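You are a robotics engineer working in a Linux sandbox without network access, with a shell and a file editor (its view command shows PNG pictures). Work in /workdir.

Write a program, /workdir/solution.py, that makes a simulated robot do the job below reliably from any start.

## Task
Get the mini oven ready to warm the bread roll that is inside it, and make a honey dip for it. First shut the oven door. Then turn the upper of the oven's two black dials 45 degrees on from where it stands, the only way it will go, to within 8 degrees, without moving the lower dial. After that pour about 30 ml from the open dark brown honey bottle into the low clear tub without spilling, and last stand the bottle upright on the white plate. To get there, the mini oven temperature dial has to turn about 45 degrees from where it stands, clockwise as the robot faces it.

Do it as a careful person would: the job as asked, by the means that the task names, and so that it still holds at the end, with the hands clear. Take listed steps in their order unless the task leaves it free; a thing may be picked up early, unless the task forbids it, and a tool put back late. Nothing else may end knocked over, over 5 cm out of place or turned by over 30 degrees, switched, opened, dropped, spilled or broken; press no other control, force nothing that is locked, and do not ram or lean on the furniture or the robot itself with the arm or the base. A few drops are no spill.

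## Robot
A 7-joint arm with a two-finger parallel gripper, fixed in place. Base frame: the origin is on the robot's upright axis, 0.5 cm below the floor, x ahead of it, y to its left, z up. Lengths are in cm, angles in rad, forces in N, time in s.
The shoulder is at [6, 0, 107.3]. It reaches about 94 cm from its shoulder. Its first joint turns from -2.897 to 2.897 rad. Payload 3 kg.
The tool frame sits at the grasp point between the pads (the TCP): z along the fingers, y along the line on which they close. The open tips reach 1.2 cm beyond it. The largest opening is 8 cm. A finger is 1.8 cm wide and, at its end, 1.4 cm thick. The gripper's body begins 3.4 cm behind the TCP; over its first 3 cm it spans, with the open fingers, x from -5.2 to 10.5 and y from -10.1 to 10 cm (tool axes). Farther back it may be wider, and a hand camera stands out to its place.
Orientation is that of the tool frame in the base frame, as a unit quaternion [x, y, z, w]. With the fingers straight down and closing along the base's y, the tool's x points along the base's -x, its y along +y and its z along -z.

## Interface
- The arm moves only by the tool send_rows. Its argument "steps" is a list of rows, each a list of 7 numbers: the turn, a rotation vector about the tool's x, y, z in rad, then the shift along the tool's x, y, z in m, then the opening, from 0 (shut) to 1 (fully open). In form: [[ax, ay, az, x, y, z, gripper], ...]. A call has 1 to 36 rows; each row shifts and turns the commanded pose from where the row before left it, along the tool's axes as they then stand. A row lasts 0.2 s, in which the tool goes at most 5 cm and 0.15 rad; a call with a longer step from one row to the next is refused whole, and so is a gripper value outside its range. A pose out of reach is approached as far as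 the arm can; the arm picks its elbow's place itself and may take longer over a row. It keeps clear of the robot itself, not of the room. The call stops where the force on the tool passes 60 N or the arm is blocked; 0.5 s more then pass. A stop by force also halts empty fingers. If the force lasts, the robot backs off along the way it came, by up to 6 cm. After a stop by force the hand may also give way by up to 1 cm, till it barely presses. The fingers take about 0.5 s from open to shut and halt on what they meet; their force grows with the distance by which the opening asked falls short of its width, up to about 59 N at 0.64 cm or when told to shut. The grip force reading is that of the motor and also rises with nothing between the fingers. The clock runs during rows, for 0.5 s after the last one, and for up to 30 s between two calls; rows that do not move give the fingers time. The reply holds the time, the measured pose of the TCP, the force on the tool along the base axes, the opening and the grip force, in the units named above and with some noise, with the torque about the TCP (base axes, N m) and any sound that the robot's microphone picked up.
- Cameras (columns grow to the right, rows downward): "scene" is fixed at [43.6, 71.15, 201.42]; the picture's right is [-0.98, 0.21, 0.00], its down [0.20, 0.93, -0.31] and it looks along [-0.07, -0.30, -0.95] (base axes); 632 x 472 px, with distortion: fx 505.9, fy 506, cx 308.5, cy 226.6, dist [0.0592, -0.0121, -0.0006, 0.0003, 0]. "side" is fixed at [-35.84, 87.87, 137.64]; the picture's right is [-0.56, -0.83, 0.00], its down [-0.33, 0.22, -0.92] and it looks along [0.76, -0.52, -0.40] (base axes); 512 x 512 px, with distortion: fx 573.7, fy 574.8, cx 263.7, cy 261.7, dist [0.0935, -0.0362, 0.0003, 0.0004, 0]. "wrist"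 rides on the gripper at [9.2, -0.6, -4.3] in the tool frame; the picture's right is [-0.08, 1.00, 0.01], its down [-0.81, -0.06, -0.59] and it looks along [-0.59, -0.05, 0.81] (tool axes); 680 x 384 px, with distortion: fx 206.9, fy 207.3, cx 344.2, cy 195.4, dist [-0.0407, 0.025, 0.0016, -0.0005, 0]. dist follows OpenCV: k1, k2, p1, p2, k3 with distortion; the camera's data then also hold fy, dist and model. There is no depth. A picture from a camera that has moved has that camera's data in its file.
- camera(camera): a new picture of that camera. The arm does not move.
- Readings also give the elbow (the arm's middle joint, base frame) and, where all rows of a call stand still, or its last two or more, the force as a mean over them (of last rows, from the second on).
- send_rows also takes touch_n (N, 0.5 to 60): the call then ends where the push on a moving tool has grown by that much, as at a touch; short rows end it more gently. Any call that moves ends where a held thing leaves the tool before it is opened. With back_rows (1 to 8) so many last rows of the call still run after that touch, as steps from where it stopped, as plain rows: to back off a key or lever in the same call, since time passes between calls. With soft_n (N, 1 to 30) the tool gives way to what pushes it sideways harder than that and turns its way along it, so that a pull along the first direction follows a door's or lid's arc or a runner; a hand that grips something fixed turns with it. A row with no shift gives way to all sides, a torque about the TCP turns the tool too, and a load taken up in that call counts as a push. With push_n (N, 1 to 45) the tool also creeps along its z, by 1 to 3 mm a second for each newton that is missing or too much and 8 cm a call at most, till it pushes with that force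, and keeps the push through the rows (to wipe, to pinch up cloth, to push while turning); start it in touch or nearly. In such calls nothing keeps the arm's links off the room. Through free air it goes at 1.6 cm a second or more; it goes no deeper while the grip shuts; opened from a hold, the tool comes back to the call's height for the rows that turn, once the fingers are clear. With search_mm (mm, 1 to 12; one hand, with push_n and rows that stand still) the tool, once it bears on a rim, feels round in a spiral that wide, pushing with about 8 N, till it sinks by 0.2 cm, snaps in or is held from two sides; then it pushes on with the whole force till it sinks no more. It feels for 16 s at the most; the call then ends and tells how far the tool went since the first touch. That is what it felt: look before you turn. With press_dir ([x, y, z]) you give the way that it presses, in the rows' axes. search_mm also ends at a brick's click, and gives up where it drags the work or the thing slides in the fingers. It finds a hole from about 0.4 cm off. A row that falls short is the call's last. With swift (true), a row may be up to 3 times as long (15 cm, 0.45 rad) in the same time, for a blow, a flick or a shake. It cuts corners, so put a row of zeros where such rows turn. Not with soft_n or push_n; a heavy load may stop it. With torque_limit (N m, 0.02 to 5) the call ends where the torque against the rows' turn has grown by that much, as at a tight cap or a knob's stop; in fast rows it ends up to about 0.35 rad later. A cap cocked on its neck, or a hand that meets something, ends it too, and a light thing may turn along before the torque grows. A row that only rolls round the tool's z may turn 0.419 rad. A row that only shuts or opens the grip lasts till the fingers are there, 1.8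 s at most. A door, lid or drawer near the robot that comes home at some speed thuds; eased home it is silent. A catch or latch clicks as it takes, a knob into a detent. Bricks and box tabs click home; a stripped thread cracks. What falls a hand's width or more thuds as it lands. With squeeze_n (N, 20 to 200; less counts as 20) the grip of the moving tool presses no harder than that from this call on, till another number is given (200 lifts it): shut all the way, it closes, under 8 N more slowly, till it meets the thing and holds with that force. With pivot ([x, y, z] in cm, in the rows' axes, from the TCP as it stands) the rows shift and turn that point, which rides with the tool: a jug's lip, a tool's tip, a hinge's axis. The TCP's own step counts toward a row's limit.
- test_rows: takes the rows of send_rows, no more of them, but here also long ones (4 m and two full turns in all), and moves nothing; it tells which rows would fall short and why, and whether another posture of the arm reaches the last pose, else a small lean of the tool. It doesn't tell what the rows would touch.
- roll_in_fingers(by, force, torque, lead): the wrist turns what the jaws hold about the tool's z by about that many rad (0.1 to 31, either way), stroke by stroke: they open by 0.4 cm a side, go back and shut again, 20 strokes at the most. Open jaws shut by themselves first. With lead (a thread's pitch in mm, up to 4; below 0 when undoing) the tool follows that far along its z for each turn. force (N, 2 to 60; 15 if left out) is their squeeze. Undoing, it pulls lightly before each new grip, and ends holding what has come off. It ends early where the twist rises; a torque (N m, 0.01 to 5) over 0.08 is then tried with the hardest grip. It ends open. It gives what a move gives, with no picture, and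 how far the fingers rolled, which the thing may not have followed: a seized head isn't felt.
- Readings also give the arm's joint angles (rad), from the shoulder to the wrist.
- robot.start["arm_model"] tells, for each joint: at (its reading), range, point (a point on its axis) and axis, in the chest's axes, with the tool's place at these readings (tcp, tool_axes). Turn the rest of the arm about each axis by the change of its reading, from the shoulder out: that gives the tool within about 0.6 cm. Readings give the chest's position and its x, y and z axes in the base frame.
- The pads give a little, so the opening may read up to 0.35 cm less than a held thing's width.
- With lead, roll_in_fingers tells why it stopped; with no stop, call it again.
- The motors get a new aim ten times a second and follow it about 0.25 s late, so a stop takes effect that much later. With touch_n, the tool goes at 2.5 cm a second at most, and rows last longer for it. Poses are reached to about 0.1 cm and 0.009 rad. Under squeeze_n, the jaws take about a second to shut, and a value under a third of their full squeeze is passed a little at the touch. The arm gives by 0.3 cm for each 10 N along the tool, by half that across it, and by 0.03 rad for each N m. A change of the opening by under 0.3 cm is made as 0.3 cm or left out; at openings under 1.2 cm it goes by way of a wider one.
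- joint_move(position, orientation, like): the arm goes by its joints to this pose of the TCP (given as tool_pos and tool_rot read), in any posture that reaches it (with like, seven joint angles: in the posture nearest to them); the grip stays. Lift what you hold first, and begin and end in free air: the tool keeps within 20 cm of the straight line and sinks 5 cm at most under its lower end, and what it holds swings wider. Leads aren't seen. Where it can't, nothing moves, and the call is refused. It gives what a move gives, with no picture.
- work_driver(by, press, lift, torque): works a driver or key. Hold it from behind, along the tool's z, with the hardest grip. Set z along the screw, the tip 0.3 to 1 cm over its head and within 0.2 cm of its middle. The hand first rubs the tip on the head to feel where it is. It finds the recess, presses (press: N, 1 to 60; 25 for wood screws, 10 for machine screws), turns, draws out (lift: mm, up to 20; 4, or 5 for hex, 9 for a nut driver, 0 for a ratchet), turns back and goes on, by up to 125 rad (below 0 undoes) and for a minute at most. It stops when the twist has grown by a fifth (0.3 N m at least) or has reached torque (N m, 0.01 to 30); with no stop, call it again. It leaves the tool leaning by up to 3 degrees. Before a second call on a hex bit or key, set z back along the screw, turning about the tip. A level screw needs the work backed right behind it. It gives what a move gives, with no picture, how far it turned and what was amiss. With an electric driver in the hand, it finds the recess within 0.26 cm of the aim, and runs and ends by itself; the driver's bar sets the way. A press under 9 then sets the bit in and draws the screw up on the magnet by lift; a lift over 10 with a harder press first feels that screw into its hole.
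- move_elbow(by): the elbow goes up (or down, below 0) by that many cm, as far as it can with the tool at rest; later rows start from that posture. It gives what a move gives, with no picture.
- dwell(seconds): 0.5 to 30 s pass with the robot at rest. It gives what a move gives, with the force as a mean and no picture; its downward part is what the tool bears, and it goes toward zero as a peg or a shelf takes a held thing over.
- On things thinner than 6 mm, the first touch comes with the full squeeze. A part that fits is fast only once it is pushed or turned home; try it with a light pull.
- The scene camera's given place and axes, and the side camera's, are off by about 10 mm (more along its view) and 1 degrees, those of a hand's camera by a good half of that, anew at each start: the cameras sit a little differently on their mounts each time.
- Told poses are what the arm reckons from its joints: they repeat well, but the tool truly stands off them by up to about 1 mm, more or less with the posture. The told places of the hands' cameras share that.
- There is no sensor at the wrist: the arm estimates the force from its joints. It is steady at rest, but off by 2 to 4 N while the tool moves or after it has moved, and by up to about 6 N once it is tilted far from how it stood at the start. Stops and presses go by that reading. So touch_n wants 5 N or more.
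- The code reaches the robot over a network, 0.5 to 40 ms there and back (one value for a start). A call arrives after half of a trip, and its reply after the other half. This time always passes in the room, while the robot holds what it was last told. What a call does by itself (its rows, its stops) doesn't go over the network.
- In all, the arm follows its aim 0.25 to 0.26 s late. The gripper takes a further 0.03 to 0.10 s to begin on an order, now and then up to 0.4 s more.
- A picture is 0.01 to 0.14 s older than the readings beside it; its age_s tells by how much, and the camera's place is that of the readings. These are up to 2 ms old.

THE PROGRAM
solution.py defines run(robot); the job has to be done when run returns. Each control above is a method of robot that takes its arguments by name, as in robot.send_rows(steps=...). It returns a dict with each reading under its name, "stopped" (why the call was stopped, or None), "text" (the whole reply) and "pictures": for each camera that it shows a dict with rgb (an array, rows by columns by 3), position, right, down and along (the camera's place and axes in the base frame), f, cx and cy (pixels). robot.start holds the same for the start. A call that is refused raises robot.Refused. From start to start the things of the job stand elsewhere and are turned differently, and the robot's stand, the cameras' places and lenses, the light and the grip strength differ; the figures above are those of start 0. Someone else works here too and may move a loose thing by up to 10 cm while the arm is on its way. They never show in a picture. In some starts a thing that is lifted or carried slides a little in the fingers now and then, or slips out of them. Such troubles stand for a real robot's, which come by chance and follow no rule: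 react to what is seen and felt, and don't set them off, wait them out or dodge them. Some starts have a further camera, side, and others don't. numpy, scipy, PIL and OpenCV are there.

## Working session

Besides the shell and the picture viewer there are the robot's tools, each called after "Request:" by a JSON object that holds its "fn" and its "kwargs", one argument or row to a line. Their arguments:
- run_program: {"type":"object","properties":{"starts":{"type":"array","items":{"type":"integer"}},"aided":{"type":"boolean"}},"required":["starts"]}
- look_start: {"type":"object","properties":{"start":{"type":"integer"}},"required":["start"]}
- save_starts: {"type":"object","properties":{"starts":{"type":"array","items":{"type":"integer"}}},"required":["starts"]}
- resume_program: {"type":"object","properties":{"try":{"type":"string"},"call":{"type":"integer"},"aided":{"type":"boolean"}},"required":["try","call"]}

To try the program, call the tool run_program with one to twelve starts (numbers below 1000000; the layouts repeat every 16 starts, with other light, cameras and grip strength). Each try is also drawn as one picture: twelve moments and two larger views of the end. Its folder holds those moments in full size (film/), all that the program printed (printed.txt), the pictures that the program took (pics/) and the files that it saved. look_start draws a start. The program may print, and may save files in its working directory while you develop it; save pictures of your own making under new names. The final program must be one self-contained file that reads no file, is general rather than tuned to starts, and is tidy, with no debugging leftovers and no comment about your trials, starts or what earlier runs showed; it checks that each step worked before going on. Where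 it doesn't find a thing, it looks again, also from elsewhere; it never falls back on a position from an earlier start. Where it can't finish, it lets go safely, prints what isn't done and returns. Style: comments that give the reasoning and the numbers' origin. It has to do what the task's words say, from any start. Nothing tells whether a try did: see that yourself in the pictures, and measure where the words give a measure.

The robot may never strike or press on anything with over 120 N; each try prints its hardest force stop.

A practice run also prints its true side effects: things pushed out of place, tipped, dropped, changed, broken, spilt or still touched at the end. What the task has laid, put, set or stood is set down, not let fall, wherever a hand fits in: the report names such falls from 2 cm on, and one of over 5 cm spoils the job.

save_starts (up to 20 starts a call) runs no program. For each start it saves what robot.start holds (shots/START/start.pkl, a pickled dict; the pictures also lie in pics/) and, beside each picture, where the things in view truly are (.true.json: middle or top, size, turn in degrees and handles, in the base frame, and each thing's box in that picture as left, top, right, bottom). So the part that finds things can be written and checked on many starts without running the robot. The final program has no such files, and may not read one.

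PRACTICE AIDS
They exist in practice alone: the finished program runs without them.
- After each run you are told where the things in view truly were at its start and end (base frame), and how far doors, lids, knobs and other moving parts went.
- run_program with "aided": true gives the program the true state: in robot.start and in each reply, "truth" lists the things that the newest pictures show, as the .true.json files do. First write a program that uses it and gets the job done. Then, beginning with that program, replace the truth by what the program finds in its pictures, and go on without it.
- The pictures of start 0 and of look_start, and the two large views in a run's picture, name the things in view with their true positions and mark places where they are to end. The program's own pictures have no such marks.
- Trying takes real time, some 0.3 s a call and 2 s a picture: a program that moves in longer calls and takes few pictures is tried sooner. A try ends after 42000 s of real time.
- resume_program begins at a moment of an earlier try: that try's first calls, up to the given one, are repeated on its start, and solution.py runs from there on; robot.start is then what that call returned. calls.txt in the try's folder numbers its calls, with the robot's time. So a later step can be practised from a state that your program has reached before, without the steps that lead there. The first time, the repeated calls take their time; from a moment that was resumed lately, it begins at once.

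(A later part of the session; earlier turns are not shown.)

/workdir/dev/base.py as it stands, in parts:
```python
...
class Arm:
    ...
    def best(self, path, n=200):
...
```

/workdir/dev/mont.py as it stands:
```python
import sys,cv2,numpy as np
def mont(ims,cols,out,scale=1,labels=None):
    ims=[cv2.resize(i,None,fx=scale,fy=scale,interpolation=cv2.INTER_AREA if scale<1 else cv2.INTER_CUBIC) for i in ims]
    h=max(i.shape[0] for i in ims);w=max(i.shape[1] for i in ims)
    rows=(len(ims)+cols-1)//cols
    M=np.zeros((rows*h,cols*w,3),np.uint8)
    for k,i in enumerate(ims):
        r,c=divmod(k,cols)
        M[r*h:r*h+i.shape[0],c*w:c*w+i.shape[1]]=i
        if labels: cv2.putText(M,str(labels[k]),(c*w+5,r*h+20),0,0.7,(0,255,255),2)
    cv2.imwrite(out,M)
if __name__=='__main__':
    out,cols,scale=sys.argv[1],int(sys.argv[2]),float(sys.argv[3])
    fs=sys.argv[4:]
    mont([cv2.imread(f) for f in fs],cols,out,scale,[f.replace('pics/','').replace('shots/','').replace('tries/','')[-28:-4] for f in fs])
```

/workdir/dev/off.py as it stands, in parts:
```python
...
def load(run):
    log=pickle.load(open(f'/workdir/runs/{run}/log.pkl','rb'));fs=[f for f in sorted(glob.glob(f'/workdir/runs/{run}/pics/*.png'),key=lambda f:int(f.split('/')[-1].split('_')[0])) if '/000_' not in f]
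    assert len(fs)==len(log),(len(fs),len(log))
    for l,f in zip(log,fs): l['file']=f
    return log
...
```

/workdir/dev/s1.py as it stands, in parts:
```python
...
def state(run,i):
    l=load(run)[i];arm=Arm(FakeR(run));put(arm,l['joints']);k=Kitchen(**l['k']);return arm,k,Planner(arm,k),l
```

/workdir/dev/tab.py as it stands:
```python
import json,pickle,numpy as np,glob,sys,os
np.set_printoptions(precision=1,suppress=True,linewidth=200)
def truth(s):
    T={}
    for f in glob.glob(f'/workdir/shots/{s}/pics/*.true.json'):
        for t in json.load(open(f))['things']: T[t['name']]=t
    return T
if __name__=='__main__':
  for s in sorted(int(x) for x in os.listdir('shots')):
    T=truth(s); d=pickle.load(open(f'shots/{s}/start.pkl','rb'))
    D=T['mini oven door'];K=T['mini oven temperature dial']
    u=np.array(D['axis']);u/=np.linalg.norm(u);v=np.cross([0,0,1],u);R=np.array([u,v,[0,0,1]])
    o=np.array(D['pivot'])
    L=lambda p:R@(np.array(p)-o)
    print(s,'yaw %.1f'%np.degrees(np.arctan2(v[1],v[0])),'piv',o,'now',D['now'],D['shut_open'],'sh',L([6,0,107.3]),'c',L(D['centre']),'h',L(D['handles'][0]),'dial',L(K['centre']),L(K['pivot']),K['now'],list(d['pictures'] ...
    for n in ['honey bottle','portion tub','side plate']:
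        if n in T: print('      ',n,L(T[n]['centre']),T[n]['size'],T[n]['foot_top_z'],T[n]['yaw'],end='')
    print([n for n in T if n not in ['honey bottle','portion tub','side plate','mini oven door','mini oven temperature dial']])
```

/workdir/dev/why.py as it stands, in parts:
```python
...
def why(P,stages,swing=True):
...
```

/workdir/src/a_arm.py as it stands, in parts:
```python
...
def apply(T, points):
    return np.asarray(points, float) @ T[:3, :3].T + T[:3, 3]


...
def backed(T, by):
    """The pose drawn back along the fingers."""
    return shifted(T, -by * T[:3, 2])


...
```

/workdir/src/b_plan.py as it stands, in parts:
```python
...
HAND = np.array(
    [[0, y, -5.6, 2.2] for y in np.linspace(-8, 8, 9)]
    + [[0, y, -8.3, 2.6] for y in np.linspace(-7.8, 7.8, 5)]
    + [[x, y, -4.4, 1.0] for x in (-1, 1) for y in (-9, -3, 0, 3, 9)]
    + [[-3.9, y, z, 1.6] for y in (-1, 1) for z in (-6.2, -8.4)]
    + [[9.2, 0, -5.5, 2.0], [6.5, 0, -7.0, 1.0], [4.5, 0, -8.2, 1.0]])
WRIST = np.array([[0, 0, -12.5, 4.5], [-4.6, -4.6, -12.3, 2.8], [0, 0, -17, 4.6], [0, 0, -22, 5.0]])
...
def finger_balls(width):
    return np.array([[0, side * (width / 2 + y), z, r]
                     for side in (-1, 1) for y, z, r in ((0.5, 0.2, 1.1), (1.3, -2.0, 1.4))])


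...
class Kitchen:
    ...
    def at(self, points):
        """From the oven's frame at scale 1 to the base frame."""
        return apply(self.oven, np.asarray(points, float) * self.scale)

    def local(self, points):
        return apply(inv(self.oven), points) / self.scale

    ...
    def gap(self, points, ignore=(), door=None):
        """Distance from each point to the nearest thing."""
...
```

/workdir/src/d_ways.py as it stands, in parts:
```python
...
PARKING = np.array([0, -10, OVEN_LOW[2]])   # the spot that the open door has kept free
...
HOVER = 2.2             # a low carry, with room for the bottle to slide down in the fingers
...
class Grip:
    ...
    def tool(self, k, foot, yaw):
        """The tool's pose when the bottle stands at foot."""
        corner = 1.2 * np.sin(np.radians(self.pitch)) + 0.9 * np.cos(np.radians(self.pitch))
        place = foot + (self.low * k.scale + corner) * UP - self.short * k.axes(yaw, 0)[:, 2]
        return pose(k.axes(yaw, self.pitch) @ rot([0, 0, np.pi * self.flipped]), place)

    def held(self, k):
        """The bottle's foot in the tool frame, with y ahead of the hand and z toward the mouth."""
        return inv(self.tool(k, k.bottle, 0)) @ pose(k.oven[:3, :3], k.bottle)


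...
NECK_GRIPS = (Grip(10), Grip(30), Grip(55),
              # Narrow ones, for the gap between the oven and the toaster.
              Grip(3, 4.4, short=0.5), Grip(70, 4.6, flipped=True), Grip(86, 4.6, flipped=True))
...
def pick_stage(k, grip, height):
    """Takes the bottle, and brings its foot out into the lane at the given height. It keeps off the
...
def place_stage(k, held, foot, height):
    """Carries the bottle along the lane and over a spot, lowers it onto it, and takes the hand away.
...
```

```bash
cd /workdir && cat src/c1_vision.py src/c2_outlines.py src/c3_finding.py
```

```text
# ---------------------------------------------------------------- seeing

# Things are found by laying their outlines over the pictures. An outline has a row for each
# of its points: the point, the direction in which the line runs, and what is to be seen there.
HIDDEN, EDGE, DARK_LEFT, BRIGHT_LINE, DARK_LINE = range(5)


def sample(image, pixels):
    flat = pixels.reshape(-1, 2)
    rows = np.resize(flat, (len(flat) // 1000 + 1, 1000, 2)).astype(np.float32)
    values = cv2.remap(image, rows, None, cv2.INTER_LINEAR, borderMode=cv2.BORDER_REPLICATE)
    return values.reshape(-1, image.shape[2])[:len(flat)].reshape(*pixels.shape[:-1], -1)


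class Picture:
    def __init__(self, camera, data, arm, load=NOTHING):
        self.camera, self.tool, self.width = camera, arm.tool, arm.width
        self.arm_balls = arm_balls(arm.kin, arm.joints, np.vstack([finger_balls(arm.width), load]))[:2]
        self.told = pose(aim(data["along"], data["right"]), data["position"])
        self.focal, self.centre = np.array([data["f"], data.get("fy", data["f"])]), np.array([data["cx"], data["cy"]])
        self.distortion = data.get("dist", [0] * 5)
        self.rgb = cv2.GaussianBlur(np.asarray(data["rgb"], np.float32), (0, 0), 0.6)
        self.size = np.array(self.rgb.shape[1::-1])

    def pose(self, k):
        off = getattr(k, self.camera)
        return self.told @ pose(rot(off[:3]), off[3:])

    def eye(self, k):
        return self.pose(k)[:3, 3]

    def project(self, k, points):
        """Pixels, and which of them lie in the picture."""
        x, y, z = np.moveaxis(apply(inv(self.pose(k)), points), -1, 0)
        x, y = x / np.maximum(z, 1), y / np.maximum(z, 1)
        k1, k2, p1, p2, k3 = self.distortion
        widest = 1.2 * ((self.size / 2 / self.focal) ** 2).sum()     # the lens model ends near the corners
        r2 = np.minimum(x * x + y * y, widest)
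        radial = 1 + r2 * (k1 + r2 * (k2 + r2 * k3)) + 2 * (p1 * y + p2 * x) * (r2 < widest)
        pixels = np.stack([x * radial + p2 * r2, y * radial + p1 * r2], -1) * self.focal + self.centre
        return pixels, (z > 1) & ((pixels > 2) & (pixels < self.size - 3)).all(-1)

    def grain(self, blur):
        """The direction of the edges around each pixel, as the cosine and sine of twice its angle.
        Its length is near 1 by a lone edge, however faint, and near 0 in clutter or on a blank."""
        shade = np.log(self.rgb + 20)
        gx, gy = (cv2.Sobel(shade, -1, *order, scale=1 / 8) for order in ((1, 0), (0, 1)))
        parts = np.dstack([(gy * gy - gx * gx).mean(2), (-2 * gx * gy).mean(2), (gx * gx + gy * gy).mean(2)])
        parts = cv2.GaussianBlur(parts / np.sqrt(parts[..., 2:] + 1e-4), (0, 0), blur)
        return parts[..., :2] / (parts[..., 2:] + 0.03 / (1 + blur))

    def edges(self, k, outline, reach):
        """Looks across the outline, up to reach pixels, for what should be there. Gives, for its
        points in view, their numbers, the pixels found, the normals, and how clear each is (0 to 1)."""
        points, kind = outline[:, :3], outline[:, 6].astype(int)
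        pixels, inside = self.project(k, points)
        index = np.flatnonzero(inside & (kind != HIDDEN) & in_sight(*self.arm_balls, self.eye(k), points)[0]
                               & ~k.hides(self.eye(k), points))
        pixels = pixels[index]
        along = unit(self.project(k, points[index] + 0.05 * outline[index, 3:6])[0] - pixels)
        right = along[:, ::-1] * (-1, 1)
        steps = np.arange(-reach - 2, reach + 2.1, 0.25)
        profile = np.mean([sample(self.rgb, (pixels + a * along)[:, None] + steps[:, None] * right[:, None])
                           for a in (-1.5, 0, 1.5)], 0) if len(index) else np.empty((0, len(steps), 3))
        before, middle, after = profile[:, :-16], profile[:, 8:-8], profile[:, 16:]
        shade = np.sqrt((before + after).mean(2) / 2 + 20)
        rise = profile[:, 10:-6] - profile[:, 6:-10]
        ridge = (middle - (before + after) / 2).mean(2) / 2
        slope = np.abs(after - before).mean(2) / 8
        strength = np.choose(kind[index, None], [0, np.sqrt((rise ** 2).mean(2)), rise.mean(2),
                                                 ridge - slope, -ridge - slope])
        peak = strength >= ndimage.maximum_filter1d(strength, 7, 1, mode="constant", cval=np.inf)
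        strength = np.where(peak, np.maximum(strength, 0), 0) / shade
        best = (strength * np.exp(-2 * (steps[8:-8] / reach) ** 2)).argmax(1)
        clear = np.clip(strength[np.arange(len(index)), best] / 0.5 - 0.2, 0, 1)
        return index, pixels + steps[8:-8][best, None] * right, right, clear


def fit(k, free, outlines, pictures, reaches=(6, 4, 3)):
    """Shifts the named fields of the kitchen till the outlines lie on the pictures' edges.
    free gives, for each field, how far off it may well be."""
    first = {name: np.array(getattr(k, name), float) for name in free}
    ends = np.cumsum([value.size for value in first.values()])

    def adopt(x):
        for (name, value), part in zip(first.items(), np.split(x, ends)):
            setattr(k, name, value + part.reshape(value.shape) * free[name])

    def outline(picture):
        return np.vstack([draw(k, picture) for draw in outlines])

    def misses(x):
        adopt(x)
        return np.concatenate([((p.project(k, outline(p)[index, :3])[0] - pixels) * normals).sum(1)
                               for p, (index, pixels, normals, _) in zip(pictures, found)])

    x, unity = np.zeros(ends[-1]), np.eye(ends[-1])
    for reach in reaches:
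        found = [p.edges(k, outline(p), reach) for p in pictures]
        clear = np.concatenate([f[3] for f in found])
        miss = misses(x)
        J = np.column_stack([(misses(x + 0.002 * e) - miss) / 0.002 for e in unity])
        step = np.zeros_like(x)
        # Edges that disagree with the rest belong to something else, and count less and less.
        for tolerance in np.geomspace(reach, reach / 5, 12):
            weight = clear / (1 + ((miss + J @ step) / tolerance) ** 2) ** 2
            step = -np.linalg.solve(J.T * weight @ J + unity, J.T @ (weight * miss) + x)
        x = x + step
        adopt(x)


def support(k, draw, pictures):
    """The share of an outline's points in view that lie on an edge; 0 if little of it is in view."""
    hits, count = [], 0
    for p in pictures:
        outline = draw(k, p)
        index, pixels, _, clear = p.edges(k, outline, 4)
        hits.extend(clear * (np.linalg.norm(pixels - p.project(k, outline[index, :3])[0], axis=1) < 1.3))
        count = max(count, (outline[:, 6] != HIDDEN).sum())
    return np.sum(hits) / max(len(hits), 0.6 * count)


def likely_places(k, name, draw, places, pictures, spacing, count):
    """Tries a thing's outline at all the places, which lie about spacing cm apart.
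    Gives (score, place) for the best few that are well apart."""
    middle = places.mean(0)
    trial, scores = replace(k, **{name: middle}), np.zeros(len(places))
    for p in pictures:
        outline = draw(trial, p)
        outline = outline[outline[:, 6] != HIDDEN]
        grain = p.grain(max(1, 0.5 * spacing * p.focal[0] / np.linalg.norm(p.eye(k) - middle)))
        for part in np.array_split(np.arange(len(places)), len(places) // 500 + 1):
            points = outline[:, :3] + places[part, None] - middle
            pixels, inside = p.project(k, points)
            x, y = np.moveaxis(p.project(k, points + 0.05 * outline[:, 3:6])[0] - pixels, -1, 0)
            cos, sin = np.moveaxis(sample(grain, pixels), -1, 0)
            scores[part] += (inside * (cos * (x * x - y * y) + sin * 2 * x * y) / (x * x + y * y + 1e-9)).mean(1)
    best = []
    while len(best) < count and scores.max() > 0:
        best.append((scores.max(), places[scores.argmax()]))
        scores[np.linalg.norm(places - best[-1][1], axis=1) < 3 * spacing] = 0
    return best


def grid(*ranges):
    """All points with their coordinates from the given (first, last, step)."""
    axes = [np.arange(first, last + step / 2, step) for first, last, step in ranges]
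    return np.stack(np.meshgrid(*axes), -1).reshape(-1, len(axes))


# ---------------------------------------------------------------- outlines

def lines(corners, kind, count=8):
    """Points along the lines from corner to corner, leaving out the corners, which are round."""
    part = (np.arange(count)[:, None] + 1) / (count + 1)
    return np.vstack([np.column_stack([a + part * (b - a), np.tile([*unit(b - a), kind], (count, 1))])
                      for a, b in zip(corners, corners[1:])])


def ring(centre, axes, radius, kind, count=40):
    """A circle about the third of the axes, anticlockwise."""
    angle = np.arange(count) * 2 * np.pi / count
    out = np.column_stack([np.cos(angle), np.sin(angle)]) @ axes[:, :2].T
    return np.column_stack([centre + radius * out, np.cross(axes[:, 2], out), np.full(count, kind)])


def drum(far, near, radius, eye, kind, count=24):
    """The silhouette of a cylinder: its far end's half circle, its two sides, and its near end's."""
    axis = unit(near - far)
    axes = aim(axis, eye - near)
    aside = np.dot(eye - near, axes[:, 0])
    cos = min(radius / aside, 1)
    ends = [ring(end, axes, radius, kind, count) for end in (far, near)]
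    front = np.cos(np.arange(count) * 2 * np.pi / count) > cos
    ends[0][~front, 6], ends[1][front, 6] = HIDDEN, HIDDEN
    a, b = (radius * axes @ (cos, side * np.sqrt(1 - cos * cos), 0) for side in (1, -1))
    side_kind = kind if cos < 1 else HIDDEN
    return np.vstack([ends[0], lines([far + a, near + a], side_kind, count // 3),
                      lines([near + b, far + b], side_kind, count // 3), ends[1]])


# The oven's edges that show in any light: of its top, the seam in the top, and the dials' panel.
OVEN_EDGES = (([(13, 0.9, 23.35), (-20.9, 0.9, 23.35), (-20.9, 30.5, 23.35)], EDGE),
              ([(-20.9, 30.5, 23.75), (21.9, 30.5, 23.75)], EDGE),
              ([(13.2, 1, 23.5), (13.2, 30.5, 23.5)], EDGE),
              ([(21.9, 30.5, 23.35), (21.9, -0.15, 23.35), (21.9, -0.15, -0.6), (14.6, -0.15, -0.6)], EDGE),
              ([(14.6, -0.15, -0.6), (14.6, -0.15, 23.2)], DARK_LEFT),
              ([(21.9, -0.15, 23.2), (14.6, -0.15, 23.2)], DARK_LEFT))
# The black frame of the shut door and its window, on the inner and on the outer face.
DOOR_INSIDE = (([(-21.45, 0.4, 0), (-21.45, 0.3, 23.35), (13.85, 0.3, 23.35), (13.85, 0.4, 0)], DARK_LEFT),
               ([(10.7, 0.8, 3.45), (-18.75, 0.8, 3.45), (-18.75, 0.7, 20.6), (10.7, 0.7, 20.6)], EDGE),
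               ([(10.65, -0.1, 3.45), (10.65, -0.1, 20.6)], EDGE))
DOOR_OUTSIDE = (([(13.85, -0.5, 23.25), (-21.6, -0.5, 23.25), (-21.6, -0.4, -0.1), (13.85, -0.4, -0.1)], DARK_LEFT),
                ([(10.6, 0.2, 20.6), (10.6, 0.2, 3.8), (-18.5, 0.2, 3.8)], DARK_LEFT))


def oven_outline(k, picture):
    return np.vstack([lines(k.at(corners), kind) for corners, kind in OVEN_EDGES])


def door_outline(k, picture):
    turn = door_turn(k.door)
    side = (k.local(picture.eye(k)) @ turn)[1]
    return np.vstack([lines(k.at(corners @ turn.T), kind if seen else HIDDEN)
                      for edges, seen in ((DOOR_INSIDE, side > 3), (DOOR_OUTSIDE, side < -3))
                      for corners, kind in edges])


def oven_with_door(k, picture):
    return np.vstack([oven_outline(k, picture), door_outline(k, picture)])


def finger_outline(k, picture):
    """The fingers' backs and tips, and the seam beside each black pad."""
    edges = ([(0.9, 2.52, -2.08), (0.9, 1.35, -0.48), (0.9, 1.33, 1.0), (0.9, 0.1, 1.0)],
             [(0.9, 0.81, -0.5), (0.9, 0.81, 1.0)])
    return np.vstack([lines(apply(picture.tool, np.add(corners, (0, picture.width / 2, 0)) * (1, side, 1)), EDGE, 4)
                      for side in (-1, 1) for corners in edges])


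def toaster_outline(k, picture):
    """Its two black slots, the lever's slit, and the dark plinth's front and left side."""
    def slot(left, right):
        return [(left, -7.8, 18.8), (right, -7.8, 18.8), (right, 7.8, 18.8), (left, 7.8, 18.8), (left, -7.8, 18.8)]

    edges = ((slot(-4.4, -1.3), DARK_LEFT), (slot(1.3, 4.4), DARK_LEFT),
             ([(0, -13.3, 6), (0, -13.3, 13)], DARK_LINE),
             ([(5, -13.3, 1), (-5, -13.3, 1)], DARK_LEFT), ([(-8, -10, 1), (-8, 10, 1)], DARK_LEFT))
    return np.vstack([lines(k.at(k.local(k.toaster) + np.multiply(corners, k.toaster_size)), kind, 6)
                      for corners, kind in edges])


def tub_outline(k, picture):
    """Its white rim, and the fainter rim of its floor."""
    return np.vstack([ring(k.tub + 5.9 * k.scale * UP, np.eye(3), TUB_RIM * k.scale, BRIGHT_LINE),
                      ring(k.tub + 0.2 * k.scale * UP, np.eye(3), TUB_FLOOR * k.scale, EDGE, 20)])


def plate_outline(k, picture):
    return ring(k.plate + 1.85 * k.scale * UP, np.eye(3), PLATE_RADIUS * k.scale, EDGE)


def bottle_outline(k, picture):
    foot, shoulder, collar, lip = k.bottle + np.outer((0.4, 11.9, 15.3, BOTTLE_HEIGHT), UP) * k.scale
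    neck = drum(collar, lip, NECK_RADIUS * k.scale, picture.eye(k), EDGE, 12)
    return np.vstack([drum(foot, shoulder, 3.7 * k.scale, picture.eye(k), EDGE), neck[12:]])


# ---------------------------------------------------------------- finding things

OVEN_FREEDOM = dict(hinge=3.0, yaw=0.05, door=3.0)
# The cameras are told to be about 1 cm and 1 degree off, the hand's by half of that.
CAMERA_FREEDOM = dict(wrist=(0.01, 0.01, 0.01, 0.7, 0.7, 0.7), scene=(0.02, 0.02, 0.02, 2, 2, 3))


def room_direction(k, picture, height):
    """The direction, up to quarter turns, along which most level edges of the room run."""
    points = grid((-50, 140, 0.5), (-90, 140, 0.5), (height, height, 1))
    pixels, inside = picture.project(k, points)
    points, pixels = points[inside], pixels[inside]
    cos, sin = sample(picture.grain(2), pixels).T
    angle = np.arctan2(sin, cos) / 2
    stretch = np.stack([picture.project(k, points + step)[0] - pixels for step in np.eye(3)[:2]], -1)
    x, y = np.linalg.solve(stretch, np.stack([np.cos(angle), np.sin(angle)], -1)[..., None])[..., 0].T
    votes = np.bincount(np.round(np.degrees(np.arctan2(y, x))).astype(int) % 90, (cos ** 2 + sin ** 2) ** 2, 90)
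    return np.radians(ndimage.gaussian_filter1d(votes, 1.5, mode="wrap").argmax())


def spot_oven(k, picture, shoulder):
    """Finds the oven roughly in the scene picture, anywhere within reach and facing the robot."""
    places = shoulder + grid((-30, 104, 2), (-104, 104, 2), (-32, -8, 8))
    distance = np.linalg.norm(places - shoulder, axis=1)
    places = places[picture.project(k, places)[1] & (distance > 40) & (distance < 105)]
    direction = room_direction(k, picture, shoulder[2] - 20)
    for door in (88.0, 70.0, 50.0, 30.0):
        trials = []
        for yaw in direction + np.arange(4) * np.pi / 2:
            ahead = places[unit(level(places - shoulder)) @ (-np.sin(yaw), np.cos(yaw), 0) > 0.3]
            if len(ahead):
                guess = replace(k, yaw=yaw, door=door)
                trials += [replace(guess, hinge=place)
                           for _, place in likely_places(guess, "hinge", oven_with_door, ahead, [picture], 2, 6)]
        if adopt_best(k, trials, OVEN_FREEDOM, oven_with_door, [picture], 0.62):
            return True
    return False


def adopt_best(k, trials, free, draw, pictures, least, looks_right=None):
    """Fits each trial kitchen, and makes the best supported one k's own if it is good enough."""
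    for trial in trials:
        fit(trial, free, [draw], pictures, (8, 5, 4, 3))
    trials = [trial for trial in trials if looks_right is None or looks_right(trial, pictures)]
    scores = [support(trial, draw, pictures) for trial in trials]
    if max(scores, default=0) < least:
        return False
    vars(k).update(vars(trials[np.argmax(scores)]))
    return True


def find(k, name, draw, places, spacing, pictures, free, least, looks_right=None):
    trials = [replace(k, **{name: place}) for _, place in likely_places(k, name, draw, places, pictures, spacing, 6)]
    return adopt_best(k, trials, free, draw, pictures, least, looks_right)


def colours(k, points, pictures):
    """The colours at those of the points that are in view, each against its picture's median colour."""
    found = [np.empty((0, 3))]
    for p in pictures:
        pixels, inside = p.project(k, points)
        seen = inside & in_sight(*p.arm_balls, p.eye(k), points)[0] & ~k.hides(p.eye(k), points)
        found.append((sample(p.rgb, pixels)[seen] + 5) / (np.median(p.rgb[::4, ::4], (0, 1)) + 5))
    return np.vstack(found)


def plate_is_white(k, pictures):
    rim = colours(k, ring(k.plate + 1.5 * UP, np.eye(3), 0.85 * PLATE_RADIUS * k.scale, EDGE)[:, :3], pictures)
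    return len(rim) > 10 and np.median(rim.min(1) / rim.max(1)) > 0.75 and np.median(rim) > 0.9


def bottle_is_brown(k, pictures):
    """It stands free, and its wall is dark and, where no label or mirror image covers it, reddish."""
    wall = colours(k, np.vstack([ring(k.bottle + h * k.scale * UP, np.eye(3), r * k.scale, EDGE, 16)[:, :3]
                                 for h, r in ((4, 3.5), (8, 3.5), (11.5, 3.5), (12.5, 3.2), (16.5, 1.3))]), pictures)
    if len(wall) < 10 or k.gap(k.bottle + 10 * UP, ("bottle", "others")) < BODY_RADIUS - 1.5:
        return False
    return np.percentile(wall[:, 1], 30) < 0.6 and np.percentile(wall[:, 0] / wall[:, 1], 80) > 1.2


def around(k, place, reach, spacing):
    return place + grid((-reach, reach, spacing), (-reach, reach, spacing), (0, 0, 1)) @ k.oven[:3, :3].T


def find_fingers(k, pictures):
    """Where the hand camera sits, roughly: at the shift that puts the white fingers and their black pads right."""
    shifts = grid(*[(-2.1, 2.1, 0.15)] * 3)
    white, black = [(1.07, -0.3), (1.07, 0.7), (1.6, -1.3), (2.0, -2.0)], [(0.55, -0.3), (0.55, 0.75)] * 2
    contrast = 0
    for p in pictures:
        marks = apply(p.tool, [(0.9, side * (p.width / 2 + y), z) for y, z in white + black for side in (-1, 1)])
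        pixels = p.project(Kitchen(), marks - (shifts @ p.told[:3, :3].T)[:, None])[0]
        contrast += sample(cv2.GaussianBlur(p.rgb, (0, 0), 3), pixels).mean(2) @ np.repeat((1, -1), 8)
    k.wrist = np.r_[0, 0, 0, shifts[contrast.argmax()]]
    fit(k, dict(wrist=(0, 0, 0, 0.5, 0.5, 0.5)), [finger_outline], pictures, (8, 6, 4))


def find_oven(k, pictures):
    """From a rough place, which may be 6 cm off."""
    places = k.hinge + grid(*[(-7, 7, 1)] * 3)
    return find(k, "hinge", oven_with_door, places, 1, pictures, OVEN_FREEDOM, 0.5)


def find_door(k, pictures):
    return adopt_best(k, [replace(k, door=angle) for angle in range(0, 91, 4)], dict(door=2), door_outline, pictures, 0.4)


def find_plate(k, pictures):
    if k.plate is None:
        places, free = k.at(grid((32, 100, 1.5), (-12, 24, 1.5), (-12, 8, 2))), 2.0
    else:
        places, free = around(k, k.plate, 12, 1.5), (2, 2, 0)
    return find(k, "plate", plate_outline, places, 1.5, pictures, dict(plate=free), 0.45, plate_is_white)


def find_tub(k, pictures):
    top = k.local(k.plate)[2]
    places = k.at(grid((30, 75, 0.7), (-16, 8, 0.7), (top, top, 1))) if k.tub is None else around(k, k.tub, 12, 0.7)
    return find(k, "tub", tub_outline, places, 0.7, pictures, dict(tub=(1, 1, 0)), 0.25)


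def find_toaster(k, pictures):
    top = k.local(k.plate)[2]
    places = k.at(grid((32, 60, 1), (6, 30, 1), (top, top, 1)))
    sized = [replace(k, toaster_size=np.full(3, size)) for size in np.arange(0.84, 1.21, 0.04)]
    trials = [replace(guess, toaster=place) for guess in sized
              for _, place in likely_places(guess, "toaster", toaster_outline, places, pictures, 1, 1)]
    return adopt_best(k, trials, dict(toaster=(1, 1, 0), toaster_size=0.05), toaster_outline, pictures, 0.45)


def find_bottle(k, pictures):
    """The silhouette depends on the side it is seen from, so a wide stretch is searched patch by patch."""
    if k.bottle is None:
        patches = k.at(grid((-20, 55, 12.5), (-10, 3, 12.5), (0, 0, 1)))
    else:
        patches = around(k, k.bottle, 10, 10)
    unknown = replace(k, bottle=None)
    found = sorted((best for patch in patches for best in likely_places(
        unknown, "bottle", bottle_outline, k.ground(around(k, patch, 6.3, 0.7)), pictures, 0.7, 3)), key=lambda b: -b[0])
    return adopt_best(k, [replace(k, bottle=place) for _, place in found[:10]], dict(bottle=(1, 1, 0)),
                      bottle_outline, pictures, 0.45, bottle_is_brown)


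def bottle_is_there(k, pictures):
    """A last look from close by, where the hand hides much of it: it fails if the bottle shows elsewhere."""
    now = replace(k)
    return not find_bottle(now, pictures) or np.linalg.norm(now.bottle - k.bottle) < 1


def dial_angle(k, picture, centre):
    """Degrees clockwise from the top at which a dial's mark stands, or None if it can't be made out.
    The dial is only some 30 pixels wide, so it is drawn finely (drum, fin, white mark), blurred like
    the picture, and turned and shifted till the drawing explains the picture best."""
    fine, half = 8, int(3.2 * picture.focal[0] / np.linalg.norm(picture.eye(k) - k.at(centre)))
    pixel, inside = picture.project(k, k.at(centre - (0, DIAL_DRUM, 0)))
    corner = np.round(pixel) - half
    seen = sample(picture.rgb, corner + grid(*[(0, 2 * half - 1, 1)] * 2)).mean(1)
    round_part = [(DIAL_RADIUS * np.cos(a), y, DIAL_RADIUS * np.sin(a)) for a in np.arange(32) / 5 for y in (0, -DIAL_DRUM)]
    fin = list(itertools.product((-0.37, 0.37), (-DIAL_DRUM, -DIAL_FIN), (-1.42, 1.42)))
    mark = list(itertools.product((-0.13, 0.13), (-DIAL_FIN,), (0.25, 1.4)))

    def unexplained(x):
        layers = np.zeros((2, 2 * half * fine, 2 * half * fine), np.float32)
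        for layer, part in ((0, round_part), (0, fin), (1, mark)):
            pixels = picture.project(k, k.at(centre + part @ rot([0, x[0], 0]).T))[0] - corner + 10 * x[1:]
            cv2.fillConvexPoly(layers[layer], cv2.convexHull(np.int32((pixels + 0.5) * fine)), 1)
        drawn = [cv2.GaussianBlur(cv2.resize(layer, (2 * half,) * 2, interpolation=cv2.INTER_AREA), (0, 0), 1.1)
                 for layer in layers]
        basis = np.column_stack([np.ones(len(seen)), grid(*[(0, 2 * half - 1, 1)] * 2)] + [d.ravel() for d in drawn])
        return np.var(seen - basis @ np.linalg.lstsq(basis, seen, rcond=None)[0]) / (np.var(seen) + 1e-6)

    rough = min(grid((-np.pi, np.pi, 0.2), (-0.2, 0.2, 0.2), (-0.2, 0.2, 0.2)), key=unexplained)
    best = minimize(unexplained, rough, method="Nelder-Mead",
                    options=dict(initial_simplex=np.vstack([rough, rough + 0.1 * np.eye(3)]), xatol=0.003))
    return np.degrees(best.x[0]) if inside and best.fun < 0.35 else None


class Heap:
    """The honey in the tub, measured by how far it has spread; the arm's force reading is far too
    rough to weigh it. It spreads in a circle round the stream, as far as the tub's wall lets it.
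    Seen from the side, a circle of radius r cm is on average 0.3 * sqrt(r) cm thick,
    so that 30 ml just cover the floor."""
    CELL = 0.2

    def __init__(self, k, empty):
        self.k, self.ml = replace(k, bottle=None), 0.0
        self.cells = around(k, k.tub + 0.4 * UP, TUB_RADIUS, self.CELL)
        middles = around(k, k.tub + 0.4 * UP, 3, self.CELL)
        self.radius = np.linalg.norm(level(self.cells - k.tub), axis=1) / k.scale
        self.distances = np.linalg.norm(self.cells - middles[:, None], axis=2)
        self.agreement = -np.mean(self.distances ** 2, 1)       # in doubt, the stream is in the middle
        self.bare = np.median(self.colours(empty)[self.in_view(empty)], 0)

    def colours(self, picture):
        return sample(picture.rgb, picture.project(self.k, self.cells)[0]) + 2

    def in_view(self, picture):
        """The cells that show through the tub's mouth, clear of its white rim, the arm and the things around."""
        k, eye = self.k, picture.eye(self.k)
        rays = eye - self.cells
        at_rim = np.linalg.norm(level(self.cells + rays / rays[:, 2:] * 5.5 - k.tub), axis=1) / k.scale
        return (in_sight(*picture.arm_balls, eye, self.cells)[0] & ~k.hides(eye, self.cells)
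                & (np.maximum(at_rim, self.radius) < TUB_RIM - 0.4))

    def yellow(self, picture):
        """Against the bare floor, honey has a fifth more green than blue, even where it shines.
        Along its blurred border, it ends where its colour has fallen to half."""
        side = round(len(self.cells) ** 0.5)
        _, green, blue = (self.colours(picture) / self.bare).T.reshape(3, side, side)
        tinted = green > 1.2 * blue + 0.03
        strong = green - blue > ndimage.maximum_filter(green - blue, 7) / 2
        return (tinted & (strong | ndimage.minimum_filter(tinted, 5))).ravel()

    def measure(self, picture):
        """Brings ml up to date, and gives its growth. Each middle has one circle that is as large as
        the honey in view; the one that has agreed best with all pictures fills in what is hidden."""
        seen, floor, before = self.in_view(picture), self.radius < TUB_FLOOR - 0.1, self.ml
        honey = self.yellow(picture) & seen
        if (honey & floor).any():
            radii = np.sort(self.distances[:, seen & floor], 1)[:, :honey.sum()][:, -1]
            inside = (self.distances <= radii[:, None]) & floor
            self.agreement += (inside == honey)[:, seen].sum(1)
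            best = self.agreement.argmax()
            self.ml = np.where(seen, honey, inside[best]).sum() * self.CELL ** 2 * 0.3 * np.sqrt(radii[best])
        return self.ml - before
```

```bash
cd /workdir && cat dev/s1.py dev/why.py dev/hook.py dev/ends.py dev/lev.py dev/g1.py; cat runs/017_start119/dev.txt
```

```text
exec(open('/workdir/dev/off.py').read());exec(open('/workdir/dev/why.py').read())
class FakeR:
    def __init__(s,run): s.start=pickle.load(open(f'/workdir/runs/{run}/start.pkl','rb'))
def state(run,i):
    l=load(run)[i];arm=Arm(FakeR(run));put(arm,l['joints']);k=Kitchen(**l['k']);return arm,k,Planner(arm,k),l
# why(P, stages): tally of failure reasons per leg
from collections import Counter
NAMES=["oven","dial","door","counter","toaster","others","plate","tub","bottle"]
def why(P,stages,swing=True):
    C=Counter();orig=P.room;legname={id(l):(i,j) for i,(w,ls) in enumerate(stages) for j,l in enumerate(ls)};infollow=[0]
    of=P.follow
    def follow(*a):
        infollow[0]=1;r=of(*a);infollow[0]=0;C['stage in/out',len(a[0]),int(np.isfinite(r[1]).sum())]+=1;return r
    def room(q,leg):
        r=orig(q,leg)
        if infollow[0]:
          for i in np.flatnonzero((r<P.LEAST).any(1)):
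            if r[i,2]<P.LEAST[2]: j=np.argmin(np.minimum(q[i]-P.kin.low,P.kin.high-q[i]));C[legname[id(leg)],'joint',int(j)]+=1
            elif r[i,1]<P.LEAST[1]: C[legname[id(leg)],'self']+=1
            else:
                b,rad,_=arm_balls(P.kin,q[i:i+1],leg.load);g={n:(P.kitchen.gap(b,[m for m in NAMES if m!=n],leg.door)-rad)[0] for n in NAMES if n not in leg.ignore}
                n=min(g,key=lambda n:g[n].min());j=g[n].argmin();C[legname[id(leg)],n,'link%d'%j if j<10 else 'wrist%d'%(j-10) if j<14 else 'hand' if j<14+len(HAND) else 'load']+=1
        return r
    P.room=room;P.follow=follow;P.search(stages,swing);P.room=orig;P.follow=of
    print('\n   ',C.most_common(9))


import pickle
np.set_printoptions(precision=2, suppress=True, linewidth=200)
Base=Job;base_run=run;OUT=open('dev.txt','w')
def note(*a): print(*a,file=OUT,flush=True)
def foot(t): return np.array([*t["centre"][:2], t["foot_top_z"][0]])
class Job(Base):
    def __init__(s,robot):
        global J;J=s
        Base.__init__(s,robot);s.log=[];s.tr={};s.tag='';s.truth(robot.start)
        sw=s.arm.swing
        def swing(g,q):
            t=s.arm.reply['time'];q0=s.arm.joints;sw(g,q);note('  swing dev %.2f len %.2f t %.1f'%(np.abs(s.arm.joints-q).max(),np.abs(q0-q).max(),s.arm.reply['time']-t))
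        s.arm.swing=swing
        jw=s.arm.jaws
        def jaws(w,squeeze=200):
            jw(w,squeeze)
            if w==0: note('  jaws',s.arm.width,'/s %.2f'%(s.arm.width/s.k.scale),s.arm.reply['grip_force'],s.arm.reply['force'])
        s.arm.jaws=jaws
    def truth(s,r):
        for t in r.get('truth') or []:
            o=s.tr.get(t['name'])
            if t['name']=='side plate' and o and np.linalg.norm(np.subtract(t['centre'],o['centre']))>13: continue
            s.tr[t['name']]=t
    def picture(s,c):
        import sys
        load = NOTHING if s.held is None else bottle_balls(s.held, s.k.scale)
        r=s.robot.camera(camera=c);s.truth(r);f=sys._getframe(1);tag=[]
        while f.f_code.co_name!='run': tag.append(f.f_code.co_name);f=f.f_back
        s.log.append(dict(tag=s.tag or '.'.join(t for t in tag[::-1] if t not in('look','seek')),cam=c,tool=s.arm.tool,width=s.arm.width,joints=s.arm.joints,truth=dict(s.tr),time=s.arm.reply['time'],held=s.held,force=s.arm.reply.get('mean force'),k=dict(vars(s.k))))
        return Picture(c,r["pictures"][c],s.arm,load)
    def approach(s,c,what):
        w=Base.approach(s,c,what);note('approach',what,w.detail,s.arm.reply['time'],s.planner.least[0]);return w
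    def onward(s,c):
        w=Base.onward(s,c);note('onward',w and w.detail,s.planner.least[0]);return w
    def let_go(s):
        print('SLIP',s.arm.reply['time'],s.arm.reply['stopped'],s.arm.width,s.k.local((s.arm.tool@s.held)[:3,3]));Base.let_go(s)
DEBUG=[];_sup=support;_min=minimize;_meas=Heap.measure
def support(k,d,p):
    r=_sup(k,d,p);DEBUG.append((r,k));return r
def minimize(*a,**k):
    global FUN
    r=_min(*a,**k);FUN=r.fun;return r
def meas(h,p):
    r=_meas(h,p);J.log[-1]['k']=dict(vars(h.k));t=np.degrees(np.arccos((J.arm.tool@J.held)[2,2]));J.log[-1]['tag']='dose %.1f %.0f'%(t,h.ml)
    note('  dose %.1f ml %.1f'%(t,h.ml),False,'vis %.2f f %.2f'%(h.in_view(p).mean(),J.arm.reply['mean force'][2]));return r
Heap.measure=meas
def wrap(name,field,true):
    f=globals()[name]
    def g(k,ps):
        DEBUG.clear();r=f(k,ps);sc,tr=[d[0] for d in DEBUG],[d[1] for d in DEBUG];t=J.tr.get(true);v=getattr(k,field)
        other=max([a for a,b in zip(sc,tr) if not r or np.linalg.norm(getattr(b,field)-v)>1],default=0)
        e=(10*(v-foot(t))@k.oven[:3,:3]).round() if t and r else np.round(v,1) if field=='door' else ''
        note(name,len(J.log),r,'%.2f/%.2f'%(max(sc,default=0),other),k.local(v).round(1) if r and field!='door' else '',e)
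        if not r: print('MISS',name,len(J.log))
        return r
    globals()[name]=g
for a in (('find_bottle','bottle','honey bottle'),('find_tub','tub','portion tub'),('find_plate','plate','side plate'),('find_door','door',''),('find_toaster','toaster',''),('find_oven','hinge','')): wrap(*a)
_da=dial_angle
def dial_angle(k,p,c):
    r=_da(k,p,c);t=J.tr.get('mini oven door');e=''
    if t: u=unit(t['axis']);e=(10*(k.at(DIAL)-t['pivot']-np.column_stack([u,np.cross(UP,u),UP])@[18.1,-.35,17.05]*J.tr['side plate']['size'][0]/20)@k.oven[:3,:3]).round()
    note('dial',r,FUN,e);return r
def run(robot):
    pickle.dump(dict(robot.start),open('start.pkl','wb'))
    try: base_run(robot)
    finally: pickle.dump(J.log,open('log.pkl','wb'))
def stand(s):
    print('ml %.1f'%s.poured);Base.stand_on_plate(s)
    s.face(s.k.tub,22,-30,60)
    for v in ((20,-45,12),(24,-20,20),(26,-45,25)):
        if s.face(s.k.tub,*v): break
    s.tag='end';s.picture('wrist')
Job.stand_on_plate=stand
# lev.py runs.. : low wrist view enlarged with candidate level rings
exec(open('/workdir/dev/off.py').read())
ims=[]
for run in sys.argv[1:]:
    l=[l for l in load(run) if l['tag']=='end'][-1];k=Kitchen(**l['k']);p=Pic(l);k.bottle=None
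    rim=lambda k,p:ring(k.tub+5.9*k.scale*UP,np.eye(3),4.85*k.scale,BRIGHT_LINE)
    fit(k,dict(tub=(.3,.3,.3)),[rim],[p],(4,3))
    n=460;o=p.eye(k);X=k.tub+1.5*UP;R=aim(X-o,np.cross(X-o,UP));g=np.linspace(-5,5,n)
    im=cv2.remap(pic(l['file'])['rgb'][...,::-1].copy(),p.project(k,X+g[None,:,None]*R[:,0]+g[:,None,None]*R[:,1])[0].astype(np.float32),None,cv2.INTER_CUBIC)
    d=unit(level(o-X))
    for h in (0,.5,1,1.5,2,2.5):
        for sgn in (1,-1):
            c=(k.tub+(h*UP+sgn*d*(3.72+h*.165))*k.scale-o)@R;x,y=(c[:2]/c[2]*np.linalg.norm(X-o)+5)/10*(n-1);x+=sgn*15
            cv2.line(im,(int(x)-(9 if h%1==0 else 4),int(y)),(int(x)+(9 if h%1==0 else 4),int(y)),(255,0,0) if sgn>0 else (0,160,0))
    ims.append(im[90:]);print(run,np.degrees(np.arcsin(unit(o-X)[2])),np.linalg.norm(o-X),k.scale)
mont(ims,min(3,len(ims)),'viz/b.png',1,sys.argv[1:])
exec(open('/workdir/dev/off.py').read())
arm,k,P=setup(7);k.door=0;k.toaster,k.toaster_size=pickle.load(open('dev/toast.pkl','rb'))['010_start7']
for b in ((26.1,2.9),(26.1,4.5),(28,4),(27,8),(26,1),(23,-5),(18,-7)):
  k.bottle=k.at([*b,-2.2]);res=[]
  for pitch,short,fl in itertools.product((-5,0,5,10,20,30,45,60,70,80,90),(0,.5,.8),(0,1)):
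    g=Grip(pitch,15.3,4.4,short,fl);best=[]
    if short and pitch>30: continue
    B=np.vstack([WRIST,HAND,finger_balls(g.opening)])
    for yaw in range(-60,121,2):
        T=g.tool(k,k.bottle,yaw);best.append((min((k.gap(apply(t,B[:,:3]),('bottle',))-B[:,3]).min() for t in (T,backed(T,3))),yaw))
    c,y=max(best);res.append((round(float(c),2),pitch,short,fl,y))
  res.sort(reverse=True);print(b,res[:4],[r for r in res if r[2]<.6 and r[1]<40][:2],[r for r in res if r[1]>40][:2])
  swing dev 0.04 len 1.72 t 4.5
find_oven 3 True 0.82/0.73 [0. 0. 0.] 
  swing dev 0.02 len 0.98 t 3.0
  swing dev 0.02 len 1.64 t 3.6
  swing dev 0.07 len 0.63 t 1.8
find_plate 6 True 0.98/0.00 [65.3  0.7  2.4] [-7. -7.  8.]
find_tub 6 True 0.69/0.18 [45.1 -9.4  2.4] [-4. -5.  8.]
find_toaster 6 True 0.77/0.72 [43.3 16.2  2.4] 
find_bottle 6 True 0.83/0.41 [26.2  3.  -2.2] [ 0. -2.  3.]
  swing dev 0.06 len 0.39 t 8.2
  jaws 0.0 /s 0.00 28.0 [2.5, -0.8, -2.1]
  swing dev 0.01 len 1.28 t 3.9
approach the oven door (0, 0, 5) 28.5 0.5
  swing dev 0.09 len 0.71 t 2.6
find_door 9 True 0.88/0.42  -0.3
find_bottle 11 True 0.90/0.49 [26.1  3.1 -2.2] [-1. -0.  1.]
  swing dev 0.04 len 0.57 t 8.2
  swing dev 0.03 len 0.00 t 6.9
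  swing dev 0.00 len 0.00 t 6.8
```

```bash
cd /workdir && cat > /tmp/a.py <<'E'
exec(open('dev/s1.py').read())
for run in ('017_start119','017_start103'):
    L=load(run);i=[j for j,l in enumerate(L) if 'park' in l['tag']][0]+1
    arm,k,P,l=state(run,i)
    print(run,l['tag'],k.scale,k.toaster_size,k.local(k.toaster),k.local(k.bottle),k.local(k.tub),k.local(k.plate), k.local(arm.kin.shoulder))
    t=l['truth']
    for n,v in t.items(): print(n, k.local(v['centre']) if 'centre' in v else '', np.array(v.get('size',0))/k.scale)
    B0=None
    for g in NECK_GRIPS:
        B=np.vstack([WRIST,HAND,finger_balls(g.opening)]);best=[]
        for yaw in range(-60,121,2):
            T=g.tool(k,k.bottle,yaw);best.append((min((k.gap(apply(t,B[:,:3]),('bottle',))-B[:,3]).min() for t in (T,backed(T,3))),yaw))
        print(g, [(round(float(c),2),y) for c,y in best if c>-0.1])
    if run.endswith('119'):
        spot=k.at(PARKING);h=spot[2]+HOVER
        P.LEAST=P.least=P.BAREST
        for g in NECK_GRIPS:
            print(g);why(P,[pick_stage(k,g,h),place_stage(k,g.held(k),spot,h)])
E
python3 /tmp/a.py
```

```text
017_start119 turn_dial.park.find_bottle 1.0276995021667346 [1.21 1.05 1.05] [43.3  15.92  2.51] [26.15  3.1  -2.2 ] [45.04 -9.44  2.29] [65.32  0.73  2.17] [ 58.7  -39.97  18.42]
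mini oven door [-3.89  0.24 12.1 ] 0.0
mini oven temperature dial [18.18 -1.27 16.97] 0.0
honey bottle [26.21  3.12  6.56] [ 7.78  7.59 17.71]
portion tub [45.34 -9.07  4.71] [10.02  9.73  6.03]
side plate [65.79  1.02  2.67] [20.04 19.75  2.04]
toaster lever [43.44 12.95 15.41] 0.0
toaster cancel button [40.4   2.18  5.78] 0.0
toaster browning dial [46.43  1.82  5.78] 0.0
toaster [43.48 16.06 12.01] [17.03 27.34 20.63]
mini oven timer dial [18.18 -1.27  7.14] 0.0
bread roll [-4.2  16.21 11.81] 0.0
Grip(pitch=10, opening=7.0, low=15.3, short=0.0, flipped=False, width=3.15) []
Grip(pitch=30, opening=7.0, low=15.3, short=0.0, flipped=False, width=3.15) []
Grip(pitch=55, opening=7.0, low=15.3, short=0.0, flipped=False, width=3.15) []
Grip(pitch=3, opening=4.4, low=15.3, short=0.5, flipped=False, width=3.15) [(-0.04, 16)]
Grip(pitch=70, opening=4.6, low=15.3, short=0.0, flipped=True, width=3.15) [(-0.03, 68), (0.17, 70), (0.03, 72)]
Grip(pitch=86, opening=4.6, low=15.3, short=0.0, flipped=True, width=3.15) []
Grip(pitch=10, opening=7.0, low=15.3, short=0.0, flipped=False, width=3.15)

    [(((0, 1), 'dial', 'load'), 44), (((0, 3), 'oven', 'load'), 24), (((0, 3), 'toaster', 'hand'), 19), (((0, 1), 'joint', 4), 14), (((0, 1), 'oven', 'load'), 2), (((0, 1), 'toaster', 'hand'), 1), (((0, 3), 'joint', 4), 1), (('stage in/out', 105, 0), 1)]
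Grip(pitch=30, opening=7.0, low=15.3, short=0.0, flipped=False, width=3.15)

    [(((0, 1), 'oven', 'load'), 84), (((0, 3), 'oven', 'load'), 22), (((0, 1), 'toaster', 'hand'), 17), (((0, 1), 'toaster', 'load'), 13), (((0, 3), 'dial', 'hand'), 8), (((0, 3), 'toaster', 'hand'), 8), (((0, 1), 'self'), 4), (((0, 1), 'joint', 5), 1), (('stage in/out', 157, 0), 1)]
Grip(pitch=55, opening=7.0, low=15.3, short=0.0, flipped=False, width=3.15)

    [(((0, 1), 'oven', 'load'), 143), (((0, 1), 'toaster', 'hand'), 94), (((0, 3), 'toaster', 'hand'), 13), (((0, 1), 'joint', 6), 7), (('stage in/out', 257, 0), 1)]
Grip(pitch=3, opening=4.4, low=15.3, short=0.5, flipped=False, width=3.15)

    [(((0, 3), 'dial', 'hand'), 39), (((0, 1), 'dial', 'load'), 27), (((0, 3), 'toaster', 'hand'), 19), (((0, 1), 'joint', 4), 8), (('stage in/out', 93, 0), 1)]
Grip(pitch=70, opening=4.6, low=15.3, short=0.0, flipped=True, width=3.15)

    [(((0, 1), 'oven', 'load'), 105), (((0, 1), 'toaster', 'hand'), 17), (((0, 3), 'toaster', 'hand'), 7), (((0, 1), 'oven', 'hand'), 3), (('stage in/out', 132, 0), 1)]
Grip(pitch=86, opening=4.6, low=15.3, short=0.0, flipped=True, width=3.15)

    [(((0, 1), 'oven', 'load'), 13), (((0, 1), 'oven', 'hand'), 6), (((0, 3), 'oven', 'hand'), 5), (((0, 1), 'toaster', 'hand'), 1), (('stage in/out', 25, 0), 1)]
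017_start103 turn_dial.park.find_bottle 1.032226339630818 [0.98 1.07 1.06] [43.05 16.79  2.13] [26.09  3.16 -2.2 ] [45.05 -9.22  2.07] [65.29  0.83  2.11] [ 58.63 -39.68  18.64]
mini oven door [-3.99 -0.12 12.36] 0.0
mini oven temperature dial [17.99 -1.46 17.2 ] 0.0
honey bottle [25.95  2.97  6.84] [ 7.75  7.56 17.63]
portion tub [45.09 -9.02  4.99] [9.98 9.69 6.01]
side plate [65.38  1.17  2.96] [19.96 19.67  2.03]
toaster lever [43.04 12.88 15.65] 0.0
toaster [43.05 15.98 12.26] [16.95 27.22 20.54]
toaster cancel button [40.1   2.14  6.06] 0.0
toaster browning dial [46.1   1.82  6.06] 0.0
mini oven timer dial [17.99 -1.46  7.42] 0.0
bread roll [-4.42 15.77 12.07] 0.0
Grip(pitch=10, opening=7.0, low=15.3, short=0.0, flipped=False, width=3.15) []
Grip(pitch=30, opening=7.0, low=15.3, short=0.0, flipped=False, width=3.15) []
Grip(pitch=55, opening=7.0, low=15.3, short=0.0, flipped=False, width=3.15) []
Grip(pitch=3, opening=4.4, low=15.3, short=0.5, flipped=False, width=3.15) [(-0.04, 16), (0.2, 18), (0.33, 20), (0.01, 22)]
Grip(pitch=70, opening=4.6, low=15.3, short=0.0, flipped=True, width=3.15) [(-0.02, 48), (0.13, 50), (0.28, 52), (0.43, 54), (0.58, 56), (0.74, 58), (0.89, 60), (0.89, 62), (0.9, 64), (0.91, 66), (0.92, 68), (0.93, 70), (0.95, 72), (0.56, 74), (0.16, 76)]
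Grip(pitch=86, opening=4.6, low=15.3, short=0.0, flipped=True, width=3.15) []
```

```bash
cd /workdir && ls runs/017_start119 runs/017_start119/pics; ls runs | tail -15; cat dev/off.py; tail -5 /tmp/d3 /tmp/d4
```

```text
runs/017_start119:
calls.txt
dev.txt
film
film.png
log.pkl
pics
printed.txt
solution.py
start.pkl

runs/017_start119/pics:
000_scene.json
000_scene.png
000_side.json
000_side.png
000_wrist.json
000_wrist.png
002_scene.json
002_scene.png
004_wrist.json
004_wrist.png
005_scene.json
005_scene.png
007_wrist.json
007_wrist.png
010_wrist.json
010_wrist.png
012_wrist.json
012_wrist.png
015_wrist.json
015_wrist.png
027_wrist.json
027_wrist.png
028_scene.json
028_scene.png
029_wrist.json
029_wrist.png
030_scene.json
030_scene.png
016_start97
016_start98
016_start99
017_start103
017_start112
017_start119
017_start121
017_start122
017_start123
017_start124
017_start125
017_start14
017_start3
017_start8
017_start99
# offline harness: loads src + e4 helpers
import sys,glob,pickle,time
sys.path.insert(0,'/workdir/dev')
for f in sorted(glob.glob('/workdir/src/*.py')): exec(compile(open(f).read(),f,'exec'))
import tab
np.set_printoptions(precision=2, suppress=True, linewidth=200)
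def true_kitchen(tr):
    D=tr["mini oven door"];u = unit(D["axis"]);f = lambda t: np.array([*t["centre"][:2], t["foot_top_z"][0]])
    k=Kitchen(np.array(D["pivot"]),np.arctan2(u[1],u[0]), tr["side plate"]["size"][0] / 20, D['now'], f(tr["honey bottle"]), f(tr["portion tub"]), f(tr["side plate"]))
    k.toaster=k.at([43.3,16.2,k.local(k.tub)[2]]);return k
class Fake:
    def __init__(s,n): s.start=pickle.load(open(f'/workdir/shots/{n}/start.pkl','rb'))
def setup(n):
    arm=Arm(Fake(n));k=true_kitchen(tab.truth(n));return arm,k,Planner(arm,k)
def put(arm,q):
    R,p=arm.kin.forward(q)[:2];arm.reply=dict(arm.reply,**{"joint angles":list(q),"tool_pos":p[0],"tool_rot":Rotation.from_matrix(R[0]).as_quat()})
from mont import mont
def proj(p,X):
    T=pose(aim(p['along'],p['right']),p['position']);K=np.array([[p['f'],0,p['cx']],[0,p['fy'],p['cy']],[0,0,1]])
    return cv2.projectPoints(apply(inv(T),np.atleast_2d(X)),np.zeros(3),np.zeros(3),K,np.array(p['dist'],float))[0][:,0]
import json
def pic(f):
    d=json.load(open(f[:-4]+'.json'));d['rgb']=cv2.imread(f)[...,::-1].copy();d['file']=f;return d
def load(run):
    log=pickle.load(open(f'/workdir/runs/{run}/log.pkl','rb'));fs=[f for f in sorted(glob.glob(f'/workdir/runs/{run}/pics/*.png'),key=lambda f:int(f.split('/')[-1].split('_')[0])) if '/000_' not in f]
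    assert len(fs)==len(log),(len(fs),len(log))
    for l,f in zip(log,fs): l['file']=f
    return log
RUNS=['010_start1','010_start3','010_start7']+['011_start%d'%i for i in (2,4,5,6,8,9,10,11,13,14,15)]
def Pic(l):
    n=int(l['file'].split('start')[1].split('/')[0]);arm=Arm(Fake(n if os.path.exists(f'/workdir/shots/{n}') else n%16));T=l['tool']
    q=np.array(l['joints']) if 'joints' in l else arm.kin.solve(arm.joints[None],T[None,:3,:3],T[None,:3,3],60)[0][0]
    arm.reply=dict(arm.reply,**{"joint angles":list(q),"tool_pos":T[:3,3],"tool_rot":Rotation.from_matrix(T[:3,:3]).as_quat(),'width':l['width']})
    p=Picture(l['cam'],pic(l['file']),arm);p.tag=l['tag']
    if 'joints' not in l: b=np.vstack([WRIST,HAND,finger_balls(l['width'])]);p.arm_balls=(apply(T,b[:,:3])[None],b[:,3])
    return p
import os
def first(log,tag,cam='wrist'):
    return next((l for l in log if l['tag']==tag and l['cam']==cam),None)
def draw(k,p,outlines,z=2,reach=3,gamma=.7):
    im=cv2.resize((255*(p.rgb[...,::-1]/255)**gamma).astype(np.uint8),None,fx=z,fy=z,interpolation=cv2.INTER_CUBIC)
    for o in outlines:
        O=o(k,p);i,px,n,c=p.edges(k,O,reach);m=p.project(k,O[i,:3])[0]
        for a,b,w in zip(m,px,c): cv2.circle(im,tuple(((a+.5)*z-.5).round().astype(int).tolist()),1,(0,255,0) if w>.4 and np.linalg.norm(a-b)<1.3 else (0,0,255),-1)
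    return imtail: option used in invalid context -- 5
```

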